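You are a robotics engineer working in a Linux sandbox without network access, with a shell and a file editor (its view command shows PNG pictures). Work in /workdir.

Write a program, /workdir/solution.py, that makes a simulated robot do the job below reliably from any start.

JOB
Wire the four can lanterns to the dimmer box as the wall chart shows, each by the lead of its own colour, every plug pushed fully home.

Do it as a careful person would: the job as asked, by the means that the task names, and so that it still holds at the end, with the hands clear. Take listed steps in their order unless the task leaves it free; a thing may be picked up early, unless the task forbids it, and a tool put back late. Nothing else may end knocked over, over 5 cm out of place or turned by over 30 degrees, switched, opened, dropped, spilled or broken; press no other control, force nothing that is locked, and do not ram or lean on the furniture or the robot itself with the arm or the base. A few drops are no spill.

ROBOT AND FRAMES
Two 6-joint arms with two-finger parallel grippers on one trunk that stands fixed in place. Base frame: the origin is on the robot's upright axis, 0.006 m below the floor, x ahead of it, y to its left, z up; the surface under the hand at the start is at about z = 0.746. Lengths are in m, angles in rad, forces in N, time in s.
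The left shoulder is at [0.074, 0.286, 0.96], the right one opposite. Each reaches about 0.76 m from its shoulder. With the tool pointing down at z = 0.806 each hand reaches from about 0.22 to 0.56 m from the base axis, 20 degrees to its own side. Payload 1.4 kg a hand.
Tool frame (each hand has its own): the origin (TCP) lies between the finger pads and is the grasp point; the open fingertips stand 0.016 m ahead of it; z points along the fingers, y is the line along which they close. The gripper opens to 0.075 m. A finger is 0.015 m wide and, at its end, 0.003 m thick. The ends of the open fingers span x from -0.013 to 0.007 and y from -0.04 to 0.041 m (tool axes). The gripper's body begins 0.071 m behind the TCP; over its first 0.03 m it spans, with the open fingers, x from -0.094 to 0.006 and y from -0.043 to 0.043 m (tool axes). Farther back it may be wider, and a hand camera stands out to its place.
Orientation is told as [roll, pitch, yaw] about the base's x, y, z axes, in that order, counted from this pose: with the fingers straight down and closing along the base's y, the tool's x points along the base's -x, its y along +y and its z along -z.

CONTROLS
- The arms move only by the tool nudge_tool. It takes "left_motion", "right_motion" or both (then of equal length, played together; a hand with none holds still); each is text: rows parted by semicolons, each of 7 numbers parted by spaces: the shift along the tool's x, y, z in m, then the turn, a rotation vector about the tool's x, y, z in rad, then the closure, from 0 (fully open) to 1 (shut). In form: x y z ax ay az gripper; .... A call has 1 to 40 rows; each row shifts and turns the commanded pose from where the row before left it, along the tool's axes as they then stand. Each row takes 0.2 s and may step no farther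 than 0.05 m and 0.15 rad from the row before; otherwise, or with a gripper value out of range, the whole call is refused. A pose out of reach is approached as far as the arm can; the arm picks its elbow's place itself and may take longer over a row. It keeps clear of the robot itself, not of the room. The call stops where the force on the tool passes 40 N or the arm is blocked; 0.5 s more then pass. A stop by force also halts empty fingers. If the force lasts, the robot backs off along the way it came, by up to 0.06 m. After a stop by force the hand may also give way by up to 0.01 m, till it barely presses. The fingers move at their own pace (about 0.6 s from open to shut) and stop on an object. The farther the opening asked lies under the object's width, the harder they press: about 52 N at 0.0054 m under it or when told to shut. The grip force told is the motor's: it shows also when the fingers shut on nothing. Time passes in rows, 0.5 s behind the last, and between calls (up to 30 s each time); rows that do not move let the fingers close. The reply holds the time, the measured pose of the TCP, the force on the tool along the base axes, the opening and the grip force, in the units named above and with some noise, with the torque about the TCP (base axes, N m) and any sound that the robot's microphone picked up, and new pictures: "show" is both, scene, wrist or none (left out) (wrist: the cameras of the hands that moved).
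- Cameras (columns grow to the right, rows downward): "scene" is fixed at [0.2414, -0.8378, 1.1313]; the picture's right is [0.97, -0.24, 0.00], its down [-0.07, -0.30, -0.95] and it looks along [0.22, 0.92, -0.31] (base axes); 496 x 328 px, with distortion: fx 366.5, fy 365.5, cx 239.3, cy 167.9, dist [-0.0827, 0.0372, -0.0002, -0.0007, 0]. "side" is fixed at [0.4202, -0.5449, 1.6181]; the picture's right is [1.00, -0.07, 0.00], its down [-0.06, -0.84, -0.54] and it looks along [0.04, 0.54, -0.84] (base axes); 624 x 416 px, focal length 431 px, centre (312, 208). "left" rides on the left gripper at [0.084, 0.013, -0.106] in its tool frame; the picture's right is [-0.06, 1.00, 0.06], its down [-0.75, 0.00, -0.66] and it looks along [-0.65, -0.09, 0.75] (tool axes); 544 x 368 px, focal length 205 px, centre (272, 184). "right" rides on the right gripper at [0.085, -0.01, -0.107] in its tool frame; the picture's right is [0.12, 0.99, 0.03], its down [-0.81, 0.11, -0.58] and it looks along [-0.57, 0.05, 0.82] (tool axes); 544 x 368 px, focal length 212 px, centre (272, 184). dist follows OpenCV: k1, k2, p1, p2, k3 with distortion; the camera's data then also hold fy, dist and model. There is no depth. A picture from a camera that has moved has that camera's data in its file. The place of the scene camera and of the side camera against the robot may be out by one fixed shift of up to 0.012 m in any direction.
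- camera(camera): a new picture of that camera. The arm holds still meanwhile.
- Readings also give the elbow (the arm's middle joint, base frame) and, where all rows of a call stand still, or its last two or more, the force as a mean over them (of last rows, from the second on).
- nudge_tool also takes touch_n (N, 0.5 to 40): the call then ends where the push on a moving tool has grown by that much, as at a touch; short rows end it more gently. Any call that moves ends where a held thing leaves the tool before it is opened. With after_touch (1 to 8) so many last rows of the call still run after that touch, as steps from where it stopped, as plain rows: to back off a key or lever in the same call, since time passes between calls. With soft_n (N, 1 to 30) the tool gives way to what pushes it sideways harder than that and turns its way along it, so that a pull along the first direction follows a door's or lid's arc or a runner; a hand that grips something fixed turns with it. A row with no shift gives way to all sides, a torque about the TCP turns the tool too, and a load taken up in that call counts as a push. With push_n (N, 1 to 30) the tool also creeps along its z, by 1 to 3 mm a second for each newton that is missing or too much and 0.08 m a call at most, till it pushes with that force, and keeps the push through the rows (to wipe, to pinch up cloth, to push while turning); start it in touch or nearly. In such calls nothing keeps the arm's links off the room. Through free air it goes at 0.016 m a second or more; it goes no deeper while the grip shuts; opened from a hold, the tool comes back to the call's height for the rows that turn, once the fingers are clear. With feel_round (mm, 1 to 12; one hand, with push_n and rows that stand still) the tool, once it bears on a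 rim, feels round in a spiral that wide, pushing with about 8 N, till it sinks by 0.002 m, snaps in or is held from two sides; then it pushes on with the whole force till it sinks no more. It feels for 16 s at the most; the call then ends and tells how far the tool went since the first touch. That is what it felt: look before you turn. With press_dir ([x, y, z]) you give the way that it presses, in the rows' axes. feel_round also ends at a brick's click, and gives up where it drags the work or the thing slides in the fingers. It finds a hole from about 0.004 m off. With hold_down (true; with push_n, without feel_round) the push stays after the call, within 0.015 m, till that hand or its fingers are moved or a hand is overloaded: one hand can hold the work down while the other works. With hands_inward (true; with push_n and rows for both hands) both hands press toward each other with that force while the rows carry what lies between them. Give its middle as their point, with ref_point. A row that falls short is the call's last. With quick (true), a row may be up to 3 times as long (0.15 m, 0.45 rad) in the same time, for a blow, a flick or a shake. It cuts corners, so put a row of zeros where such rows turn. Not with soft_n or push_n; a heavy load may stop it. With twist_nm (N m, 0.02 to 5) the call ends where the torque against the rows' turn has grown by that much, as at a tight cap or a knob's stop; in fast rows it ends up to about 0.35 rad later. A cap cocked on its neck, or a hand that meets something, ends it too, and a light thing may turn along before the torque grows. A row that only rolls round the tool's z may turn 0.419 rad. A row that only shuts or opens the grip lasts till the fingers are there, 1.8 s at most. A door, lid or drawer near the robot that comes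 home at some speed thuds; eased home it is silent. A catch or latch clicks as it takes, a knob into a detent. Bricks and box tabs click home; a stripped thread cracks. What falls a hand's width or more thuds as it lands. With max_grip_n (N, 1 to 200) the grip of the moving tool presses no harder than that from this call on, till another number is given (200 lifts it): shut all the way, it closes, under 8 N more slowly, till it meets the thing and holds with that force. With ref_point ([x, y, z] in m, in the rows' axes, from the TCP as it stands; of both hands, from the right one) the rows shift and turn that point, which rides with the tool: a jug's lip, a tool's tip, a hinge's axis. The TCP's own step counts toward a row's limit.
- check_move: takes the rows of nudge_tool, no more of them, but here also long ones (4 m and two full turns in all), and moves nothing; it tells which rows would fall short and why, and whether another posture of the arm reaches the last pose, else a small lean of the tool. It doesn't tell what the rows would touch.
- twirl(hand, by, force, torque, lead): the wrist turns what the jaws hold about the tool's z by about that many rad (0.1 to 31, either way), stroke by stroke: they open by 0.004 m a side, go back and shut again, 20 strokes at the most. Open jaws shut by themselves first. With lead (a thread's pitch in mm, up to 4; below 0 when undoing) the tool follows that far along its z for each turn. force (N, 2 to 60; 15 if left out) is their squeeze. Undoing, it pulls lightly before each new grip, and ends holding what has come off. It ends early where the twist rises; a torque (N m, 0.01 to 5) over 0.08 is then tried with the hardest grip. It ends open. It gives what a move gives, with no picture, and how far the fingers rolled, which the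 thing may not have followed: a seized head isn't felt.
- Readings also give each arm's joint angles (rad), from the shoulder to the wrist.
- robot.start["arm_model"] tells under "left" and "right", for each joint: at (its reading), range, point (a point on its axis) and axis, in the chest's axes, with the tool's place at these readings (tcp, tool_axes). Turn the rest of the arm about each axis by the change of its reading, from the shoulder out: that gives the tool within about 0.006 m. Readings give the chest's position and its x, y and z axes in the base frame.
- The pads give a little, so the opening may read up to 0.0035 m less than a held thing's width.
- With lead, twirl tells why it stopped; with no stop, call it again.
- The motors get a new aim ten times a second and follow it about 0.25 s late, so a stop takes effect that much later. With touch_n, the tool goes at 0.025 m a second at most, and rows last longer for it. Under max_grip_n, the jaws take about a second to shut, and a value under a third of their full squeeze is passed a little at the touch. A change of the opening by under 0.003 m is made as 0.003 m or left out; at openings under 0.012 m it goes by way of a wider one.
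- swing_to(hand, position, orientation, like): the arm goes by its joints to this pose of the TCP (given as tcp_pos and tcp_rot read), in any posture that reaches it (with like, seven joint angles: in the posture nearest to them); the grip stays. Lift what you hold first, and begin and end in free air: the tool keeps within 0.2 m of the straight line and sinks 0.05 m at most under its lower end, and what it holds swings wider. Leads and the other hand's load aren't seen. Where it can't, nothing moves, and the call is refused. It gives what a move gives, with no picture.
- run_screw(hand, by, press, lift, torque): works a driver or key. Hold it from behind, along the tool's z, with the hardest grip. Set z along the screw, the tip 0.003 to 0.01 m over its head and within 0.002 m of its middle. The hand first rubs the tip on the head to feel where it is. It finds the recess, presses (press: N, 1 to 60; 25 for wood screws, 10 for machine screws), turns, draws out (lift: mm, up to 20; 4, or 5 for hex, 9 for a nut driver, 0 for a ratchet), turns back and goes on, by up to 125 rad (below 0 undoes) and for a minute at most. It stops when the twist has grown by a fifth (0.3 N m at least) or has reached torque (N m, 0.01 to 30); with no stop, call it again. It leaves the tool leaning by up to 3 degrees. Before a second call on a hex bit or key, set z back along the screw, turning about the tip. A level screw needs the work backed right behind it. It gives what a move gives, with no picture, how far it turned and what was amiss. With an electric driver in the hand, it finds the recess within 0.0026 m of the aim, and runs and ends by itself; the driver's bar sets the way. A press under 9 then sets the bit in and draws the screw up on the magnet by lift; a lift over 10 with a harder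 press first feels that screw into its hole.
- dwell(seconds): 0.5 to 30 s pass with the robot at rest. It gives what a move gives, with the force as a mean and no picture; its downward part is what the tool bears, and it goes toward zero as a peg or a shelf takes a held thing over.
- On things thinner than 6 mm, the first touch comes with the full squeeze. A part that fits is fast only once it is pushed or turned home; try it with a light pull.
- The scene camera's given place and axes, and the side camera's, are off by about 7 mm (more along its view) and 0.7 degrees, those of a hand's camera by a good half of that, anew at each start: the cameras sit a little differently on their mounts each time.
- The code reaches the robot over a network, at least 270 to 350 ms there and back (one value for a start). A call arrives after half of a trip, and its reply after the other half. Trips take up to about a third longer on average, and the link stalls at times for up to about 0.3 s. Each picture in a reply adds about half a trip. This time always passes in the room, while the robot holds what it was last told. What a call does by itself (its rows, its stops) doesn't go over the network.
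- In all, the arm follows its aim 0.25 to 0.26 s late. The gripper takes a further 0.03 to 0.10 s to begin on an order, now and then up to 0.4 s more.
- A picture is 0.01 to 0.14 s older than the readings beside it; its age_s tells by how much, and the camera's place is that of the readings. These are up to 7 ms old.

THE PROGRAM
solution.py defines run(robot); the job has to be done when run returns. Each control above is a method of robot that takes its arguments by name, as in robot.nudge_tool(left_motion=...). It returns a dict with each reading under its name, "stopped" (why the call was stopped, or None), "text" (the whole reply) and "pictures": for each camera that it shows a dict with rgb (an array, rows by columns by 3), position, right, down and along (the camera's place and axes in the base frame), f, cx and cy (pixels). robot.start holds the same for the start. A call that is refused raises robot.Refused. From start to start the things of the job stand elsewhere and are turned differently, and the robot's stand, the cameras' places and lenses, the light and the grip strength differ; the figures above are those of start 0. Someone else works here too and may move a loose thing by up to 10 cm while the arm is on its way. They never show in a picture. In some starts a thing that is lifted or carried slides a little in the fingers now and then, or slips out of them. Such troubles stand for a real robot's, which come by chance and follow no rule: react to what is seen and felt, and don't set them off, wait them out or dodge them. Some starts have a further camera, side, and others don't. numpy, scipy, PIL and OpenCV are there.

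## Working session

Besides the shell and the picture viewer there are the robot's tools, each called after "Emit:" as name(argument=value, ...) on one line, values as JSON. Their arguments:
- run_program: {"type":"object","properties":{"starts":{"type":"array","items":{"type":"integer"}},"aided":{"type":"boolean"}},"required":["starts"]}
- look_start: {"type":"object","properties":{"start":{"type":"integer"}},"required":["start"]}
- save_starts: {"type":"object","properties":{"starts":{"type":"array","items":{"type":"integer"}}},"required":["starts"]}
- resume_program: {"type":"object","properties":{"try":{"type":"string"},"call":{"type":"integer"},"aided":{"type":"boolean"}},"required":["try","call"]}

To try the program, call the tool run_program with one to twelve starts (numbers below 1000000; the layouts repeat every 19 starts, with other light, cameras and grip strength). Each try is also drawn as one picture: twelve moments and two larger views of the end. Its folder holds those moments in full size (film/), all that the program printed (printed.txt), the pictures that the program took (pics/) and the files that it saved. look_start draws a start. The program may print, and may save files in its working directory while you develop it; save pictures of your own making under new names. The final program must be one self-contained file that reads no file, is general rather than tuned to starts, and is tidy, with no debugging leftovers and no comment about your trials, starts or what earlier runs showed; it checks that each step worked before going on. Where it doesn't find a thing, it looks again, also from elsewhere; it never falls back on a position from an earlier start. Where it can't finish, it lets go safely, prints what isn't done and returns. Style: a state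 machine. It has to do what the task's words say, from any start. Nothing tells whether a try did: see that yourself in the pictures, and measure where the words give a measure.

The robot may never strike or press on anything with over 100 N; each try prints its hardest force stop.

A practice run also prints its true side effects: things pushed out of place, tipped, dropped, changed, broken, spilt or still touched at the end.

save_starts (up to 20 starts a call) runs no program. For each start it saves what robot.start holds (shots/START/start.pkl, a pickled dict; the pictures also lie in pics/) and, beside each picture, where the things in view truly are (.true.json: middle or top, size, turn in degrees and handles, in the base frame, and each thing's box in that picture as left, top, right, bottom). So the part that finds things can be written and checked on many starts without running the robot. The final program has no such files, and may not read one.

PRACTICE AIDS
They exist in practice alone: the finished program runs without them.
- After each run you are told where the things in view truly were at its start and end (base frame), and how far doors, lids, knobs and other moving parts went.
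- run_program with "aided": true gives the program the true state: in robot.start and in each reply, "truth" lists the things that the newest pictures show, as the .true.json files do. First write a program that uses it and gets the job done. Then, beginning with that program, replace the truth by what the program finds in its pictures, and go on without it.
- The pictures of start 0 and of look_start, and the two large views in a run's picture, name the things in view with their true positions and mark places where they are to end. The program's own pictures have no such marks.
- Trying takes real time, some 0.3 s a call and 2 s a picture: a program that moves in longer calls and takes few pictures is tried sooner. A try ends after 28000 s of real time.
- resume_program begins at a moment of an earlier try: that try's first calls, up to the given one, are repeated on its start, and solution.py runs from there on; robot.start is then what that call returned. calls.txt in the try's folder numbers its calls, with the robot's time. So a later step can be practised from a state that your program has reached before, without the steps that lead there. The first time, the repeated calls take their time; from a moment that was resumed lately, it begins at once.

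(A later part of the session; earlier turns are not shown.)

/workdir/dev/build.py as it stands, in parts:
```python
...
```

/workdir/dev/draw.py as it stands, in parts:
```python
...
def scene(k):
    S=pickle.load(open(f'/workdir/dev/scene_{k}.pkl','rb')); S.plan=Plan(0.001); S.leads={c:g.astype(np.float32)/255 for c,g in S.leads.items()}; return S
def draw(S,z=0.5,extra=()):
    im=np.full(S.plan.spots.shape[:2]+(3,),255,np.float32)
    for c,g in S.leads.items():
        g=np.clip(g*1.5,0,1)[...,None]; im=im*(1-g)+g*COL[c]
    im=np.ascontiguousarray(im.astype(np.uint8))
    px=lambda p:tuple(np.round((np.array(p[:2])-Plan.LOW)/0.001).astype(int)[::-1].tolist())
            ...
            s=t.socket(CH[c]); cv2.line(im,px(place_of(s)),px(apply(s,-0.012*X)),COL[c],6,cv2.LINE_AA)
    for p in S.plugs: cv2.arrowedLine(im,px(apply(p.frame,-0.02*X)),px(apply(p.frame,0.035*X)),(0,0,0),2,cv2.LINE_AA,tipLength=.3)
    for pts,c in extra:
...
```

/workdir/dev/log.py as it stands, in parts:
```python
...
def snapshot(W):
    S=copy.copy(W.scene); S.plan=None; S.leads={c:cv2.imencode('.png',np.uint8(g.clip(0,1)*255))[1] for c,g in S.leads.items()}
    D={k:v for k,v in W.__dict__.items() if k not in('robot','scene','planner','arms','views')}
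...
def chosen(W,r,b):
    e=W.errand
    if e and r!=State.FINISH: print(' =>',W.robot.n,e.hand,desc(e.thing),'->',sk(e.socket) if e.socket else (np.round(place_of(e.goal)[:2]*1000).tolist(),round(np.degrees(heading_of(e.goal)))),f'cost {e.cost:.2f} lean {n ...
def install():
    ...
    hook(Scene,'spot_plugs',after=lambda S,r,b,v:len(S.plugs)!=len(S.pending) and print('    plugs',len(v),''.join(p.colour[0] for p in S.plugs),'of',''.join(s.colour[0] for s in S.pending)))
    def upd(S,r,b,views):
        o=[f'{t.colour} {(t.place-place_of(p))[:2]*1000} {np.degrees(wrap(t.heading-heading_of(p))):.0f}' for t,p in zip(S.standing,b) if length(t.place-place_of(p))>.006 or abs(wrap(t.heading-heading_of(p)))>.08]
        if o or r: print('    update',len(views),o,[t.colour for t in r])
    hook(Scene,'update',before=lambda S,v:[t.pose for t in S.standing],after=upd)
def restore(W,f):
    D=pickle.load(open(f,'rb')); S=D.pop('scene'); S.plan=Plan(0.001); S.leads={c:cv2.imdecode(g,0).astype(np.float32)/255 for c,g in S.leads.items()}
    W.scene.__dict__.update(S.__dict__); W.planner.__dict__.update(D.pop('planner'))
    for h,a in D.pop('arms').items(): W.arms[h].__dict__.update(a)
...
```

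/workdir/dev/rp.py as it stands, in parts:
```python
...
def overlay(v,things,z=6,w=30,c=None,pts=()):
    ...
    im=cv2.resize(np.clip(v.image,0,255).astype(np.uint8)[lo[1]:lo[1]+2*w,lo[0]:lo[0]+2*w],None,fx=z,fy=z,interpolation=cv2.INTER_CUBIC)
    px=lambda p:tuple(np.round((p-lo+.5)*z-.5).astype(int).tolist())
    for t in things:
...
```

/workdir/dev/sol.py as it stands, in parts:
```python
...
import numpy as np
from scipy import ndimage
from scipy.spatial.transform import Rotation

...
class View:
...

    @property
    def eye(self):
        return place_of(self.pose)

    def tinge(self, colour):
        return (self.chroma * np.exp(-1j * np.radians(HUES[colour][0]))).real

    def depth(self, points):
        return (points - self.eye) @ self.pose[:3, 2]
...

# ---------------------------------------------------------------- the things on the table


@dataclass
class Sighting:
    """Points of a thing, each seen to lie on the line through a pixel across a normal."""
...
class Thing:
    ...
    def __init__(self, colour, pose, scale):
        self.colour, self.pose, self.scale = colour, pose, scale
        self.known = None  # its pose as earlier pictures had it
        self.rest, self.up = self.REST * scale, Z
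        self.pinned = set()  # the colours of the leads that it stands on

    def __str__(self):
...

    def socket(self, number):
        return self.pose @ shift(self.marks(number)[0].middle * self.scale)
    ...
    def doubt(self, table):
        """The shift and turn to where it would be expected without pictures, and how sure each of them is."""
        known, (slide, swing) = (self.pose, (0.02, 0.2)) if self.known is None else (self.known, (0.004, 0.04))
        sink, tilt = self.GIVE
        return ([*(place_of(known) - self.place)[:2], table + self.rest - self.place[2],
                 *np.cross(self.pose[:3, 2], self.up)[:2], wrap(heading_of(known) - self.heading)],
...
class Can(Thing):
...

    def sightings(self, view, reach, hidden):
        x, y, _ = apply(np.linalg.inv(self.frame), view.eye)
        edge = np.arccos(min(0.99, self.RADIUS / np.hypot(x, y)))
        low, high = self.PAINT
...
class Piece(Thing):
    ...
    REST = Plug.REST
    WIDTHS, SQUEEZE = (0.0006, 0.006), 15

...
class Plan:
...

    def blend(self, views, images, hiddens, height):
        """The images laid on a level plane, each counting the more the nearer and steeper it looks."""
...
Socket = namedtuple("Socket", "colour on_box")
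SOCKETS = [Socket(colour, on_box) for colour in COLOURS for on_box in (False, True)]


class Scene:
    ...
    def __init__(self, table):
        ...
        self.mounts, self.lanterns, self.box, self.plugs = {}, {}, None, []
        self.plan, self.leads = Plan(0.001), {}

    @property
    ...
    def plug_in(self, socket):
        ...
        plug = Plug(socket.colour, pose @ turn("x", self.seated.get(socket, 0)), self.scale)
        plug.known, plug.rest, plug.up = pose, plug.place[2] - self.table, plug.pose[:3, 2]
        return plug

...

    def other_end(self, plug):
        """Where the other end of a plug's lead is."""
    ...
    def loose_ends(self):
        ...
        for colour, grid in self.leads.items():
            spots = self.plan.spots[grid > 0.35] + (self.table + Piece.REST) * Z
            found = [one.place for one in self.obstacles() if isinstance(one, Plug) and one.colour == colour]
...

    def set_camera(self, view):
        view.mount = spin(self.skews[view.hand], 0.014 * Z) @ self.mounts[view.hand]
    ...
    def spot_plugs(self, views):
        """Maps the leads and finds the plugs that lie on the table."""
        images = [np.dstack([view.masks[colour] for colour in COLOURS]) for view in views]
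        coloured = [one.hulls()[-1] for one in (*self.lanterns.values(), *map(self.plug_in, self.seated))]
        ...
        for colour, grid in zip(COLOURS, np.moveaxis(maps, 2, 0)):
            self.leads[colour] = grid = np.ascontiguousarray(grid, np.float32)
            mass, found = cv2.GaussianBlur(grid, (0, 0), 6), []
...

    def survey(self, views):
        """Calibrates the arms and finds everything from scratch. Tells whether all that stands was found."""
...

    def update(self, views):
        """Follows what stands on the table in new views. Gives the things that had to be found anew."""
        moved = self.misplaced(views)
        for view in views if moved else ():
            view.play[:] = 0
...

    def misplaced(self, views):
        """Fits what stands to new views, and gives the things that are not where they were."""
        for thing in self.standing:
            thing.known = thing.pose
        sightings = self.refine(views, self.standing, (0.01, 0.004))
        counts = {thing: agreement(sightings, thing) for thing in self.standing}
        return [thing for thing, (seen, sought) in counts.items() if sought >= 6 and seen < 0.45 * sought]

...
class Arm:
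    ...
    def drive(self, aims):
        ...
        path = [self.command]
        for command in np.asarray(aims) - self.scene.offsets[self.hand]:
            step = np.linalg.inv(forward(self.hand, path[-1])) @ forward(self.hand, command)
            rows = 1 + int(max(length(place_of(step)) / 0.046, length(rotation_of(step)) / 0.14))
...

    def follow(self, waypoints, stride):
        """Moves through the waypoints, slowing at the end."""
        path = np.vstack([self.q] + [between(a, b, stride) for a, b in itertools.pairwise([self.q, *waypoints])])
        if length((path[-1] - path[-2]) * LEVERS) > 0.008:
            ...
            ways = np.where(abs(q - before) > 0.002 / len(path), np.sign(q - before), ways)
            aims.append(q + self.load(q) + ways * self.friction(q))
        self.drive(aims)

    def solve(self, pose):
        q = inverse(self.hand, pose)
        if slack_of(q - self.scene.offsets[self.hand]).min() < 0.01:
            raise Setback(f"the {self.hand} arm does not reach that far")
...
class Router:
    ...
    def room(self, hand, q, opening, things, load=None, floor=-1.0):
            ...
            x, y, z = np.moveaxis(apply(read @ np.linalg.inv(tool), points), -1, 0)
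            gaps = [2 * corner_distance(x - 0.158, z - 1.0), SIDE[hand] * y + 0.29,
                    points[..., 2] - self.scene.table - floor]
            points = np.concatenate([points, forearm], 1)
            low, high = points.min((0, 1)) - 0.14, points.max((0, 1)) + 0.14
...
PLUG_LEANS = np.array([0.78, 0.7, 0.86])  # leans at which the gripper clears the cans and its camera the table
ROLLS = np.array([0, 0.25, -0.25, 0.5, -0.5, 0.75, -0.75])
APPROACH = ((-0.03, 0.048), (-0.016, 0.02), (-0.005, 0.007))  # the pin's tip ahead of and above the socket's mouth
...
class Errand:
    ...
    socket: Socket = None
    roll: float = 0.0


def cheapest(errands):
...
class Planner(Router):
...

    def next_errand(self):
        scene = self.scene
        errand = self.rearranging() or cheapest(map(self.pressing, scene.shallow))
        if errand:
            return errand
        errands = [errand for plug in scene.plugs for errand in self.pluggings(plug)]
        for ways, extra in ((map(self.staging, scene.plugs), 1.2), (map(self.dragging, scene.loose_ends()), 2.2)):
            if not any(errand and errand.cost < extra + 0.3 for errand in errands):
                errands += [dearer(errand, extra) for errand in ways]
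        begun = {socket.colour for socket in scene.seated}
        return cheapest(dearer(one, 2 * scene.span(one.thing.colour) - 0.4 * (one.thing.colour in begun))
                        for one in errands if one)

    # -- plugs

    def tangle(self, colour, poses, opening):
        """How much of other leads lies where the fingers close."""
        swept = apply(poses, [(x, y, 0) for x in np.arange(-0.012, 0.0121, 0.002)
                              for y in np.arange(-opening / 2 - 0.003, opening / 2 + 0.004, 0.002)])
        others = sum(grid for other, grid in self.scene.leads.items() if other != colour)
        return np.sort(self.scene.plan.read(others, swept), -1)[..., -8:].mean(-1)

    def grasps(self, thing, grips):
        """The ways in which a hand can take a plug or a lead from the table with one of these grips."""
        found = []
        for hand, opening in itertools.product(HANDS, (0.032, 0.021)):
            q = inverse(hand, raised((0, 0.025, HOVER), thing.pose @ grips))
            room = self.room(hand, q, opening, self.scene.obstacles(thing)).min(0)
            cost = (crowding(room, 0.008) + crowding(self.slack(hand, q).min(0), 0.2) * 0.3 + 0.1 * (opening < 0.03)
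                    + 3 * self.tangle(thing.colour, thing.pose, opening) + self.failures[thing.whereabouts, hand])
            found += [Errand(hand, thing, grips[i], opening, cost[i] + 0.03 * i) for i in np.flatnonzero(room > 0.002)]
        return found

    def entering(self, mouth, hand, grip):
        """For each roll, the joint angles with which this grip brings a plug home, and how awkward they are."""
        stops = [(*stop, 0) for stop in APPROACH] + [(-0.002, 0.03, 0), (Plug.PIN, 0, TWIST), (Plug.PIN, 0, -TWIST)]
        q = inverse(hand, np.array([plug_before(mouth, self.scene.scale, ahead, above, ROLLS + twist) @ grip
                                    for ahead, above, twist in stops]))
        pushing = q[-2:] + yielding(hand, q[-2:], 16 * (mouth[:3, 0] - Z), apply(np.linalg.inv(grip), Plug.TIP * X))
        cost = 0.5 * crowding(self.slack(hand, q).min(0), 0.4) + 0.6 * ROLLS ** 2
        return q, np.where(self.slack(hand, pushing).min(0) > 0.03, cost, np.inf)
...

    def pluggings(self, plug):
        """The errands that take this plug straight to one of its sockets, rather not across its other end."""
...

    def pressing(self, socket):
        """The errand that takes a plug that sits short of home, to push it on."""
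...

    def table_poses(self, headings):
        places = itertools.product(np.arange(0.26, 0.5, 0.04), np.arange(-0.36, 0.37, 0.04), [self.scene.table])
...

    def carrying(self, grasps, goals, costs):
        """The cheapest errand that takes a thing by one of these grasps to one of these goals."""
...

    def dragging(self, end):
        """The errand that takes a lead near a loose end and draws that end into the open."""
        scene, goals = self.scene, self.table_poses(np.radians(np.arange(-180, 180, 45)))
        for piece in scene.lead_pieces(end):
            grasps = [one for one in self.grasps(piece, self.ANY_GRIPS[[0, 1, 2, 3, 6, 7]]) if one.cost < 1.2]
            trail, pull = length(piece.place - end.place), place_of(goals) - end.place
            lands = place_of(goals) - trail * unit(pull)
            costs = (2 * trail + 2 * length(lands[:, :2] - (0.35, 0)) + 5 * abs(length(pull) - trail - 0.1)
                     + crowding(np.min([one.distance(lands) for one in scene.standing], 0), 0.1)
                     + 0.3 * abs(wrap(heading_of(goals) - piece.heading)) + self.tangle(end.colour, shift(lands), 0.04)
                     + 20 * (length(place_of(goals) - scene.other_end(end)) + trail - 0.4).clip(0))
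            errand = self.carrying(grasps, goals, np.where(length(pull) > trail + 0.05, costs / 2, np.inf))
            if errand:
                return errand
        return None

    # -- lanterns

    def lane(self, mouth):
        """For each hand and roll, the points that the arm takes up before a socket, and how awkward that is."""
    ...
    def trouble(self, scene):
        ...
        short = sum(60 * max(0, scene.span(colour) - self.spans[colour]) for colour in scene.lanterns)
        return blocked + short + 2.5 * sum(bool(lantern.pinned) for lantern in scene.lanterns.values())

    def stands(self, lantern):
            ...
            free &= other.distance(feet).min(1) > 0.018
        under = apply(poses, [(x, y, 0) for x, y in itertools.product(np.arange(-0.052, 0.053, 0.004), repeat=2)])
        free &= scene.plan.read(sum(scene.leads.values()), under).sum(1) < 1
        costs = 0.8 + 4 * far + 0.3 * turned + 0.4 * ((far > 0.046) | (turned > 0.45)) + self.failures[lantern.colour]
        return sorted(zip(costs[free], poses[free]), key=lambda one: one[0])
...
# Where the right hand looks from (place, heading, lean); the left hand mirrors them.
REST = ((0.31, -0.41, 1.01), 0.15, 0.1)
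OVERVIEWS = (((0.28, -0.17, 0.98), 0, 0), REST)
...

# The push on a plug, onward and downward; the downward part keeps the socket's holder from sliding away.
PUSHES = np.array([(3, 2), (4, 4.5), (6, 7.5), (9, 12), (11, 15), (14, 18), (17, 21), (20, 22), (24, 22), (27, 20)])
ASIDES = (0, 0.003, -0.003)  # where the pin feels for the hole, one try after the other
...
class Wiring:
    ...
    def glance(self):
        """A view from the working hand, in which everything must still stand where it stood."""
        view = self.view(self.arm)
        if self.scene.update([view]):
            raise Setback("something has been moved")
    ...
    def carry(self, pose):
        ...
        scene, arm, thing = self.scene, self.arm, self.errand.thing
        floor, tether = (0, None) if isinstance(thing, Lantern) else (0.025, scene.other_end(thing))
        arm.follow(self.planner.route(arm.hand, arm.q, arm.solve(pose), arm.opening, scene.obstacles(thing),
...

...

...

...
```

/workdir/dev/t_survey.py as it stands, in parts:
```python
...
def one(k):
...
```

View /workdir/view/a.png

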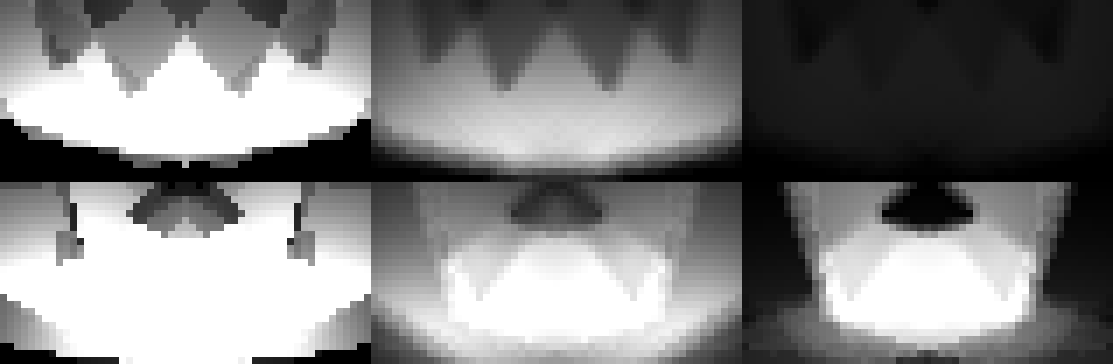

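```bash
cd /workdir && rm -rf src_old && cp -r src src_old && cd dev && python3 - <<'EOF'
from ed import *
ed('p0','from scipy import ndimage\n','from scipy import ndimage, sparse\n')
# ---- vision
ed('p2','''    def depth(self, points):''','''    def traces(self):
        """For each colour, the pixels that have more of it than their surroundings, as a thin, pale lead has."""
        real, imaginary = (cv2.resize(ndimage.median_filter(part[::3, ::3], 7), part.shape[::-1])
                           for part in (self.chroma.real, self.chroma.imag))
        excess = (self.chroma - real - 1j * imaginary) * (np.hypot(real, imaginary) < 0.25)
        for middle, spread, _ in HUES.values():
            strength = abs(excess) * (abs(np.angle(excess, deg=True) - middle) < spread + 3)
            yield strength > np.maximum(np.interp(self.grey, (20, 120), (0.2, 0.065)),
                                        0.6 * ndimage.maximum_filter(strength, 5))

    def depth(self, points):''')
# ---- things
ed('p3','''        self.known = None  # its pose as earlier pictures had it
''','''        self.known, self.leeway = None, ANYWHERE  # its pose as earlier pictures had it, and how sure that is
''')
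ed('p3','''        known, (slide, swing) = (self.pose, (0.02, 0.2)) if self.known is None else (self.known, (0.004, 0.04))
        sink, tilt = self.GIVE
''','''        known = self.pose if self.known is None else self.known
        (slide, swing), (sink, tilt) = self.leeway, self.GIVE
''')
ed('p3','''# ---------------------------------------------------------------- the things on the table

''','''# ---------------------------------------------------------------- the things on the table

ANYWHERE, NEARBY, UNMOVED = (0.02, 0.2), (0.004, 0.04), (0.0007, 0.007)  # how far a thing may be shifted and turned

''')
ed('p3','''    def socket(self, number):''','''    def expect(self, leeway):
        self.known, self.leeway = self.pose, leeway

    def socket(self, number):''')
# ---- scene
ed('p4','''    def blend(self, views''','''    def cell_of(self, point):
        return length(self.spots - point).argmin()

    def ways_from(self, costs, point):
        """The least cost of getting from a point to each cell, and the cell before it on that way."""
        cells, flat = np.arange(costs.size).reshape(costs.shape)[1:-1, 1:-1].ravel(), costs.ravel()
        steps = np.array([(0, 1), (1, -1), (1, 0), (1, 1)])
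        here, there = np.broadcast_arrays(cells[:, None], cells[:, None] + steps @ (costs.shape[1], 1))
        tolls = (flat[here] + flat[there]) / 2 * length(steps) * self.cell
        graph = sparse.csr_matrix((tolls.ravel(), (here.ravel(), there.ravel())), (costs.size, costs.size))
        return sparse.csgraph.dijkstra(graph, directed=False, indices=self.cell_of(point), return_predecessors=True)

    def blend(self, views''')
ed('p4','''        self.plan, self.leads = Plan(0.001), {}
''','''        self.leads = {}  # points along each lead, from one plug to the other
''')
ed('p4','''        plug.known, plug.rest, plug.up = pose, plug.place[2] - self.table, plug.pose[:3, 2]
''','''        plug.known, plug.leeway = pose, NEARBY
        plug.rest, plug.up = plug.place[2] - self.table, plug.pose[:3, 2]
''')
between('p4','    def other_end(self, plug):','    def set_camera','''    def plugs_of(self, colour):
        return [one for one in self.obstacles() if isinstance(one, Plug) and one.colour == colour]

    def lead_from(self, thing):
        """The points of a thing's lead, beginning at its own end."""
        lead = self.leads[thing.colour]
        return min(lead, lead[::-1], key=lambda points: length(points[0] - thing.end))

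    def other_leads(self, colour):
        return np.vstack([9 * X] + [lead for other, lead in self.leads.items() if other != colour])

    def loose_ends(self):
        """The loose plugs, and the last piece that is seen of each lead whose second plug was not found."""
        return self.plugs + [Piece(colour, shift(lead[-1]), self.scale, lead[-1])
                             for colour, lead in self.leads.items() if len(self.plugs_of(colour)) < 2]

    def pieces(self, end):
        """Pieces of a lead, ever farther from one of its ends and pointing to it, and how far along each is."""
        lead = self.lead_from(end)
        for i in range(5, len(lead) - 25, 3):
            place, (x, y, _) = np.maximum(lead[i], (-1, -1, self.table + Piece.REST)), lead[i - 2] - lead[i + 2]
            yield Piece(end.colour, level(place, np.arctan2(y, x)), self.scale, lead[0]), i * LEAD_STEP

    def drape(self, plug, pose):
        """How a lead would about lie if this plug of it were brought to a pose."""
        lead = self.lead_from(plug)
        start, ways = apply(pose, -Plug.TAIL * X), np.array([-pose[:3, 0], unit(lead[-8:][0] - lead[-1])])
        t = np.linspace(0, 1, int(LEAD_LENGTH / LEAD_STEP))[:, None]
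        for first, second in np.arange(0.05, 0.35, 0.02)[:, None, None] * ways:
            curve = start + (lead[-1] - start) * t * t * (3 - 2 * t) + 3 * t * (1 - t) * ((1 - t) * first + t * second)
            if length(np.diff(curve, axis=0)).sum() > LEAD_LENGTH * self.scale:
                break
        return curve

''')
ed('p4','''SOCKETS = [Socket(colour, on_box) for colour in COLOURS for on_box in (False, True)]
''','''SOCKETS = [Socket(colour, on_box) for colour in COLOURS for on_box in (False, True)]
LEAD_LENGTH, LEAD_STEP = 0.415, 0.004
''')
ed('p4','''        """Maps the leads and finds the plugs that lie on the table."""
''','''        """Finds the plugs that lie on the table."""
        plan = Plan(0.001)
''')
ed('p4','self.plan.','plan.',0)
ed('p4','self.leads[colour] = grid = np.ascontiguousarray','grid = np.ascontiguousarray')
ed('p4','''    def survey(self, views):''','''    def trace_leads(self, views):
        """Follows each lead from plug to plug, or as far as it is seen, along where the views agree on it."""
        plan, heights = Plan(0.003), np.arange(0.002, 0.08, 0.006)
        spots, total, weights = np.float32(plan.spots + np.outer(self.table + heights, Z)[:, None, None]), 6, 2
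        for view in views:
            traces, pixels = np.dstack(list(view.traces())), view.project(spots)
            cans = widen(view.cover(one.hulls()[1] for one in self.lanterns.values()), 4)
            gaps = ndimage.distance_transform_edt(~traces | cans[..., None], (1, 1, 9))
            gaps = np.minimum(gaps, np.where(self.hidden(view) | traces.any(2), 3, 5)[..., None])
            weight = sample(~view.robot_mask(), pixels)[..., None] / length(spots - view.eye)[..., None] ** 2
            total, weights = total + sample(gaps, pixels) * weight, weights + weight
        covered = np.min([one.distance(spots[0]) for one in self.standing], 0) < 0
        self.leads = {}
        for colour, misfit in zip(COLOURS, np.moveaxis(total / weights, 3, 0) + 4 * heights[:, None, None]):
            ends = [plug.end for plug in self.plugs_of(colour)]
            if not ends:
                continue
            costs, before = plan.ways_from(1 + misfit.min(0) ** 2 + 2 * covered, ends[0])
            seen = (misfit.min(0) < 1.3).ravel() * (length(spots[0] - ends[0]).ravel() - 0.06 * costs.clip(0, 99))
            cells = [plan.cell_of(ends[1]) if ends[1:] else seen.argmax()]
            while before[cells[-1]] >= 0:
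                cells.append(before[cells[-1]])
            levels = ndimage.median_filter(misfit.argmin(0).ravel()[cells], 9)
            way = ndimage.gaussian_filter1d(spots.reshape(len(heights), -1, 3)[levels, cells][::-1], 2, axis=0)
            along = np.cumsum(length(np.diff(way[:, :2], axis=0, prepend=way[:1, :2])))
            self.leads[colour] = np.transpose([np.interp(np.arange(0, along[-1] + LEAD_STEP, LEAD_STEP), along, part)
                                               for part in way.T])

    def survey(self, views):''')
ed('p3','''    def sightings(self, view, reach, hidden):
        return self.edge_sightings(view, *self.outline(view, self.HALF, self.ROUNDING), reach, hidden)
''','''    @property
    def end(self):
        """Where its lead ends."""
        return apply(self.frame, -self.TAIL * X)

    def sightings(self, view, reach, hidden):
        return self.edge_sightings(view, *self.outline(view, self.HALF, self.ROUNDING), reach, hidden)
''')
ed('p3','''(0.0006, 0.006), 15''','''(0.0006, 0.0048), 15

    def __init__(self, colour, pose, scale, end):
        super().__init__(colour, pose, scale)
        self.end = end''')
ed('p3','''        self.pinned = set()  # the colours of the leads that it stands on
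''','')
between('p4','    def update(self, views):','        for view in views if moved','''    def update(self, views, loose):
        """Follows what stands on the table in new views. Gives the things that had to be found anew."""
        moved = self.misplaced(views, loose)
''')
ed('p4','''            self.misplaced(views)
        return moved''','''            self.misplaced(views, self.standing)
        return moved''')
ed('p4','''    def misplaced(self, views):
        """Fits what stands to new views, and gives the things that are not where they were."""
        for thing in self.standing:
            thing.known = thing.pose
''','''    def misplaced(self, views, loose):
        """Fits new views to what stands, letting the loose things shift; gives what is not where it was."""
        for thing in self.standing:
            thing.expect(NEARBY if thing in loose else UNMOVED)
''')
ed('p4','if sought >= 6 and seen','if sought >= 10 and seen')
# ---- arm
ed('p5','''        for command in np.asarray(aims) - self.scene.offsets[self.hand]:
''','''        for command in np.clip(aims - self.scene.offsets[self.hand], JOINT_LOW + 0.004, JOINT_HIGH - 0.004):
''')
ed('p5','if slack_of(q - self.scene.offsets[self.hand]).min() < 0.01:','if slack_of(q - self.scene.offsets[self.hand]).min() < -0.08:')
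ed('p5','''    def follow(self, waypoints, stride):
        """Moves through the waypoints, slowing at the end."""
''','''    def follow(self, waypoints, stride, wary=False):
        """Moves through the waypoints, slowing at the end. If wary, it checks on the way that it is not held back."""
''')
ed('p5','''            aims.append(q + self.load(q) + ways * self.friction(q))
        self.drive(aims)
''','''            aims.append(q + self.load(q) + ways * self.friction(q))
        for rows in np.array_split(np.arange(len(aims)), 1 + wary * (len(aims) // 5)):
            self.drive(np.array(aims)[rows])
            if wary and length(place_of(self.tool - forward(self.hand, path[rows[-1] + 1]))) > 0.013:
                raise Setback(f"something holds the {self.hand} hand back")
''')
# ---- planner
ed('p6','''            gaps = [2 * corner_distance(x - 0.158, z - 1.0), SIDE[hand] * y + 0.29,
                    points[..., 2] - self.scene.table - floor]
''','''            stand = corner_distance(x - 0.165, z - np.where(abs(y) < 0.19, 0.9, 1.0))
            gaps = [2 * stand, SIDE[hand] * y + 0.29, points[..., 2] - self.scene.table - floor]
''')
ed('p6','''    roll: float = 0.0
''','''    roll: float = 0.0
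    skew: float = 0.0  # by how much the shutting fingers turn the thing
''')
between('p6','    def next_errand(self):','    def entering(self','''    def next_errand(self):
        """The cheapest errand for any loose end; short leads come first, and a lead that is begun is finished."""
        scene = self.scene
        errand = self.rearranging() or cheapest(map(self.pressing, scene.shallow))
        begun = {socket.colour for socket in scene.seated}
        return errand or cheapest(dearer(self.forwarding(end), 2 * scene.span(end.colour) - 0.6 * (end.colour in begun))
                                  for end in scene.loose_ends())

    def forwarding(self, end):
        """The errand that brings a loose end to its socket, or else to where it can be taken for that."""
        best = None
        for way, extra in ((self.plugging, 0), (self.staging, 1.0), (self.dragging, 1.8))[2 * isinstance(end, Piece):]:
            if not best or best.cost > extra + 0.3:
                best = cheapest([best, dearer(way(end), extra)])
        return best

    # -- plugs

    def lead_room(self, colour, poses, opening):
        """How far the other leads keep from where the fingers close."""
        x, y, _ = np.moveaxis(abs(apply(np.linalg.inv(poses), self.scene.other_leads(colour))), -1, 0)
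        return corner_distance(x - 0.013, y - opening / 2).min(-1)

    def grasps(self, thing, grips, skews=()):
        """The ways in which a hand can take a plug or a lead from the table with one of these grips."""
        found = []
        for hand, (opening, skew) in itertools.product(HANDS, [(0.032, 0), (0.021, 0), *((0.034, one) for one in skews)]):
            pose = thing.pose @ turn("z", skew)
            free = self.lead_room(thing.colour, pose, opening)
            if free < -0.002:
                continue
            q = inverse(hand, raised((0, 0.025, HOVER), pose @ grips))
            room = self.room(hand, q, opening, self.scene.obstacles(thing)).min(0)
            cost = (crowding(room, 0.008) + 0.4 * crowding(self.slack(hand, q).min(0), 0.2) + crowding(free, 0.008)
                    + 0.1 * (opening < 0.03) + 2.5 * skew ** 2 + self.failures[thing.whereabouts, hand])
            found += [Errand(hand, thing, grips[i], opening, cost[i] + 0.03 * i, skew=skew)
                      for i in np.flatnonzero(room > 0.002)]
        return found

''')
between('p6','    def pluggings(self, plug):','    def pressing(self','''    def drawback(self, plug, socket):
        """The cost of using this plug for this socket: passing its other end, or laying its lead over loose plugs."""
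        scene, lead = self.scene, self.scene.lead_from(plug)
        onward = place_of(scene.socket_pose(socket._replace(on_box=not socket.on_box)) - scene.socket_pose(socket))
        crossed = len(scene.sockets_for(plug)) == 2 and (lead[-1] - lead[0]) @ onward < 0
        home = scene.plug_in(socket)
        curve = np.vstack([home.place, scene.drape(plug, home.pose)])
        gaps = [length((curve - one.place)[:, :2]).min() for one in scene.plugs if one.colour != plug.colour]
        return 1.5 * crossed + 3.5 * crowding(np.array(gaps), 0.07).sum()

    def plugging(self, plug):
        """The errand that takes this plug straight to one of its sockets."""
        grasps, errands = self.grasps(plug, plug_grip(PLUG_LEANS), SKEWS), []
        for socket in self.scene.sockets_for(plug):
            extra = self.drawback(plug, socket) + length(plug.place - place_of(self.scene.socket_pose(socket)))
            for errand in grasps:
                cost, roll = self.entry(socket, errand.hand, errand.grip, plug)
                errands.append(dearer(errand, cost + extra, socket=socket, roll=roll))
        return cheapest(errands)

''')
ed('p6','''ROLLS = np''','''SKEWS = (0.25, -0.25, 0.42, -0.42)
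ROLLS = np''')
between('p6','    def table_poses(self','    def carrying(self','''    def table_places(self):
        height = self.scene.table + Plug.REST
        return np.array(list(itertools.product(np.arange(0.24, 0.52, 0.02), np.arange(-0.44, 0.45, 0.02), [height])))

    def onward(self, plug, poses):
        """The cost of taking a plug to one of its sockets if it lay at about one of these poses."""
        scene, grip, best = self.scene, plug_grip(PLUG_LEANS[0]), np.inf
        for hand in HANDS:
            entry = min(min(3, self.entry(socket, hand, grip, plug)[0]) + self.drawback(plug, socket)
                        for socket in scene.sockets_for(plug))
            q = inverse(hand, poses @ grip)
            room = self.room(hand, q, 0.032, scene.obstacles(plug))
            cost = entry + crowding(room, 0.04) + 0.7 * crowding(self.slack(hand, q), 0.6)
            best = np.minimum(best, np.where(room > 0.006, cost, np.inf))
        return best + 1.5 * crowding(self.lead_room(plug.colour, poses, 0.032), 0.025)

    def berths(self, plug):
        """Poses on the table in which the springy lead would let this plug lie, and their costs."""
        lead, places = self.scene.lead_from(plug), self.table_places()
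        root, behind = (lead[:int(far / LEAD_STEP)][-1] for far in (0.13, 0.19))
        chord, tangent = ((way[..., :2] @ (1, 1j)) for way in (places - root, root - behind + 0.001 * plug.pose[:3, 0]))
        bend = np.angle(chord / tangent)
        goals = level(places, np.angle(chord) + 0.4 * bend)
        strain = (8 * (length(plug.place - root) - abs(chord)).clip(0) + 0.3 * bend ** 2
                  + 10 * (length(places - lead[-1]) - self.reach(plug.colour)).clip(0))
        far = length(places - plug.place)
        return goals, far + crowding(far, 0.04) + strain + self.onward(plug, goals @ turn("z", -0.3 * bend))

    def reach(self, colour):
        """How far a plug can be taken from the other end of its lead."""
        return 0.6 if sum(plug.colour == colour for plug in self.scene.plugs) == 2 else 0.39 * self.scene.scale

''')
between('p6','    def dragging(self, end):','    # -- lanterns','''    def dragging(self, end):
        """The errand that takes a lead near a loose end and draws that end, tail first, into the open."""
        scene, places, best = self.scene, self.table_places(), None
        pull = places - end.place
        goals = level(places, np.arctan2(-pull[:, 1], -pull[:, 0]))
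        for piece, along in scene.pieces(end):
            if best and best.cost < 6 * along:
                break
            grasps = [one for one in self.grasps(piece, self.ANY_GRIPS[[0, 1, 2, 3, 6, 7]]) if one.cost < 1.2]
            if grasps:
                trail = along + Plug.TAIL
                costs = (6 * along + 10 * (piece.place[2] - scene.table) + 3 * abs(length(pull) - trail - 0.08)
                         + 0.5 * self.onward(end, goals @ shift(trail * X)).clip(0, 4)
                         + 0.3 * wrap(heading_of(goals) - piece.heading) ** 2
                         + 20 * (length(places - scene.lead_from(end)[-1]) + trail - self.reach(end.colour)).clip(0))
                best = cheapest([best, self.carrying(grasps, goals, np.where(length(pull) > trail + 0.04, costs, np.inf))])
        return best

''')
ed('p6','''        return blocked + short + 2.5 * sum(bool(lantern.pinned) for lantern in scene.lanterns.values())
''','''        leads = scene.other_leads(None)
        return blocked + short + 2.5 * sum(one.distance(leads).min() < -0.006 for one in scene.lanterns.values())
''')
ed('p6','''        under = apply(poses, [(x, y, 0) for x, y in itertools.product(np.arange(-0.052, 0.053, 0.004), repeat=2)])
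        free &= scene.plan.read(sum(scene.leads.values()), under).sum(1) < 1
''','''        leads = scene.other_leads(None)
        lying = leads[(leads[:, 2] < scene.table + 0.015) | (lantern.distance(leads) > 0.06)]
        free &= abs(apply(np.linalg.inv(poses), lying)[..., :2]).max(2).min(1) > Lantern.BASE[0] * scene.scale + 0.011
''')
# ---- machine
between('p7','REST = (','# The push on a plug','''REST = ((0.3, -0.43, 0.98), 0.35, 0.15)
OVERVIEWS = (((0.25, -0.21, 0.96), 0, -0.12), ((0.47, -0.24, 0.98), 1.2, 0.2), REST)
MORE_VIEWS = (((0.45, -0.36, 1.04), 0, 0.3), ((0.45, -0.14, 1.04), 0.1, 0.35), ((0.35, -0.13, 0.9), 0.1, 0.6))
SURVEY_VIEWS = (*MORE_VIEWS[:2], ((0.42, -0.16, 1.0), 0, 0.85), MORE_VIEWS[2], ((0.27, -0.17, 0.97), 0, 0), REST,
                ((0.33, -0.45, 0.92), 0.5, 0.45))
CHART_VIEWS = (((0.44, -0.1, 1.09), 0.05, 1.05), ((0.42, -0.25, 1.07), 0.1, 0.85), ((0.47, -0.05, 1.13), 0.2, 1.25))

''')
ed('p7','(3, 2), (4, 4.5), (6, 7.5)','(3, 2), (4.5, 3.5), (6, 7.5)')
ed('p7','''        view = self.view(self.arm)
        if self.scene.update([view]):''','''        scene, errand, view = self.scene, self.errand, self.view(self.arm)
        holder = scene.holder(errand.socket) if errand.socket and self.gripped is not None else None
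        if scene.update([view], (errand.thing, holder)):''')
ed('p7','            thing.known = thing.pose\n','            thing.expect(NEARBY)\n')
ed('p7','(0.025, scene.other_end(thing))','(0.025, scene.lead_from(thing)[-1])')
ed('p7','''        arm.follow(self.planner.route(arm.hand, arm.q, arm.solve(pose), arm.opening, scene.obstacles(thing),
                                      apply(self.held, thing.footprint()), floor, tether), 0.025)
''','''        route = self.planner.route(arm.hand, arm.q, arm.solve(pose), arm.opening, scene.obstacles(thing),
                                   apply(self.held, thing.footprint()), floor, tether)
        arm.follow(route, 0.025, wary=tether is not None)
''')
ed('p7','''        ahead, *off = self.reached()
        return length(off) < 0.0055 + max(0, ahead - 0.003)
''','''        ahead, aside, above = self.reached()
        return np.hypot(aside, min(0, above)) < 0.006 + max(0, ahead - 0.006)
''')
ed('p7','return State.CHOOSE if scene.chart else State.READ_CHART','return State.LOOK if scene.chart else State.READ_CHART')
ed('p7','''self.scene.chart)
                return State.CHOOSE''','''self.scene.chart)
                return State.LOOK''')
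ed('p7','(OVERVIEWS, MORE_VIEWS + LOW_VIEWS[:1])','(OVERVIEWS, MORE_VIEWS)')
ed('p7','scene.update(views), scene.gaps','scene.update(views, scene.standing), scene.gaps')
ed('p7','''(0.005, 0.003))
''','''(0.005, 0.003))
        scene.trace_leads(views)
''')
ed('p7','scene.misplaced([view])','scene.misplaced([view], [scene.holder(socket)])')
ed('p7','level(place_of(pose), heading_of(pose)), sink=0.004','level(place_of(pose), heading_of(pose) + errand.skew), sink=0.004')
ed('p7','''        if self.failed == State.LAY or not self.holding or not errand.socket:
            return State.LOWER
        source, errand.thing.pose = errand.thing.pose, self.arm.tool @ self.held
''','''        if self.failed in (State.PICK, State.LAY) or not self.holding or not errand.socket:
            return State.LOWER
        scene.leads[errand.thing.colour] = scene.drape(errand.thing, self.arm.tool @ self.held)
        source, errand.thing.pose = errand.thing.pose, self.arm.tool @ self.held
''')
# ---- dev
ed('log.py',"S=copy.copy(W.scene); S.plan=None; S.leads={c:cv2.imencode('.png',np.uint8(g.clip(0,1)*255))[1] for c,g in S.leads.items()}","S=W.scene")
ed('log.py',"; S.plan=Plan(0.001); S.leads={c:cv2.imdecode(g,0).astype(np.float32)/255 for c,g in S.leads.items()}","")
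ed('log.py','def upd(S,r,b,views):','def upd(S,r,b,views,loose):')
ed('log.py','before=lambda S,v:[t.pose','before=lambda S,v,l:[t.pose')
ed('log.py',"open {e.opening}')","open {e.opening}'+f' skew {e.skew}'*(e.skew!=0))")
ed('rp.py',"""; S.plan=Plan(0.001)
        S.leads={c:cv2.imdecode(g,0).astype(np.float32)/255 for c,g in S.leads.items()}; return D""","""
        S.leads={c:g for c,g in S.leads.items() if g.dtype!=np.uint8}
        for t in S.standing+S.plugs: t.leeway=getattr(t,'leeway',ANYWHERE)
        return D""")
ed('draw.py',"; S.plan=Plan(0.001); S.leads={c:g.astype(np.float32)/255 for c,g in S.leads.items()}; return S","; return S")
between('draw.py',"    im=np.full(S.plan","    px=lambda","    im=np.full((680,1240,3),255,np.uint8)\n")
ed('draw.py',"    for p in S.plugs: cv2.arrowedLine(im,px(apply(p.frame,-0.02*X)),px(apply(p.frame,0.035*X)),(0,0,0),2,cv2.LINE_AA,tipLength=.3)","""    for c,g in S.leads.items():
        for p in g: cv2.circle(im,px(p),2+int(max(0,p[2]-S.table)/.015),COL[c],-1,cv2.LINE_AA)
    for p in S.plugs: cv2.line(im,px(apply(p.frame,-0.01*X)),px(apply(p.frame,0.008*X)),COL[p.colour],12); cv2.arrowedLine(im,px(apply(p.frame,-0.02*X)),px(apply(p.frame,0.03*X)),(0,0,0),2,cv2.LINE_AA,tipLength=.3)""")
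ed('t_survey.py',"str([t.colour for t in S.update(views[:4])])+str([agreement(S.refine(views[:4],S.standing,(.004,)),t) for t in S.standing]).replace('np.int64','')","''\n    t=time.time(); S.trace_leads(views[:8]); o+=f'trace {time.time()-t:.1f} '+str([round(len(l)*4/S.scale) for l in S.leads.values()])")
ed('t_survey.py',"S.last=None; S.plan=None; S.leads={c:np.uint8(g*255) for c,g in S.leads.items()}; ","")
EOF
python3 build.py && python3 t_survey.py | sed -e 's/tab.*plugs/plugs/' && python3 - <<'EOF'
from draw import *
mont([draw(scene(k),z=.37)[25:235] for k in range(19)],4,'/workdir/view/a.png',list(range(19)))
EOF
```

```text
1999 lines
0 plugs 8 11.7 3 t 11 trace 2.3 [402, 406, 402, 406]
1 plugs 8 1.3 3 t 12 trace 2.4 [413, 417, 413, 413]
2 plugs 8 10.9 2 t 12 trace 2.4 [419, 423, 419, 423]
3 plugs 8 3.8 3 t 12 trace 2.2 [429, 433, 429, 433]
4 plugs 8 6.5 3 t 12 trace 2.9 [424, 436, 420, 428]
5 plugs 8 17.7 5 t 12 trace 2.5 [421, 413, 413, 417]
6 plugs 8 3.7 2 t 12 trace 2.4 [401, 401, 398, 401]
7 plugs 8 2.4 3 t 12 trace 2.2 [431, 431, 431, 422]
8 plugs 8 9.4 3 t 12 trace 2.3 [429, 429, 429, 429]
9 plugs 8 5.5 3 t 13 trace 2.3 [422, 418, 418, 422]
10 plugs 8 3.6 4 t 13 trace 2.2 [402, 402, 406, 398]
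11 plugs 8 11.6 4 t 12 trace 2.3 [411, 411, 407, 407]
12 plugs 8 14.4 4 t 12 trace 2.3 [400, 396, 400, 400]
13 plugs 8 3.8 2 t 12 trace 2.4 [402, 406, 398, 402]
14 plugs 8 8.3 3 t 11 trace 2.0 [399, 399, 395, 399]
15 plugs 8 5.2 2 t 10 trace 2.1 [422, 422, 414, 418]
16 plugs 8 10.7 4 t 11 trace 2.1 [396, 388, 400, 396]
17 plugs 8 9.4 3 t 11 trace 2.0 [428, 428, 424, 428]
18 plugs 8 5.9 4 t 11 trace 2.1 [432, 432, 427, 432]
```

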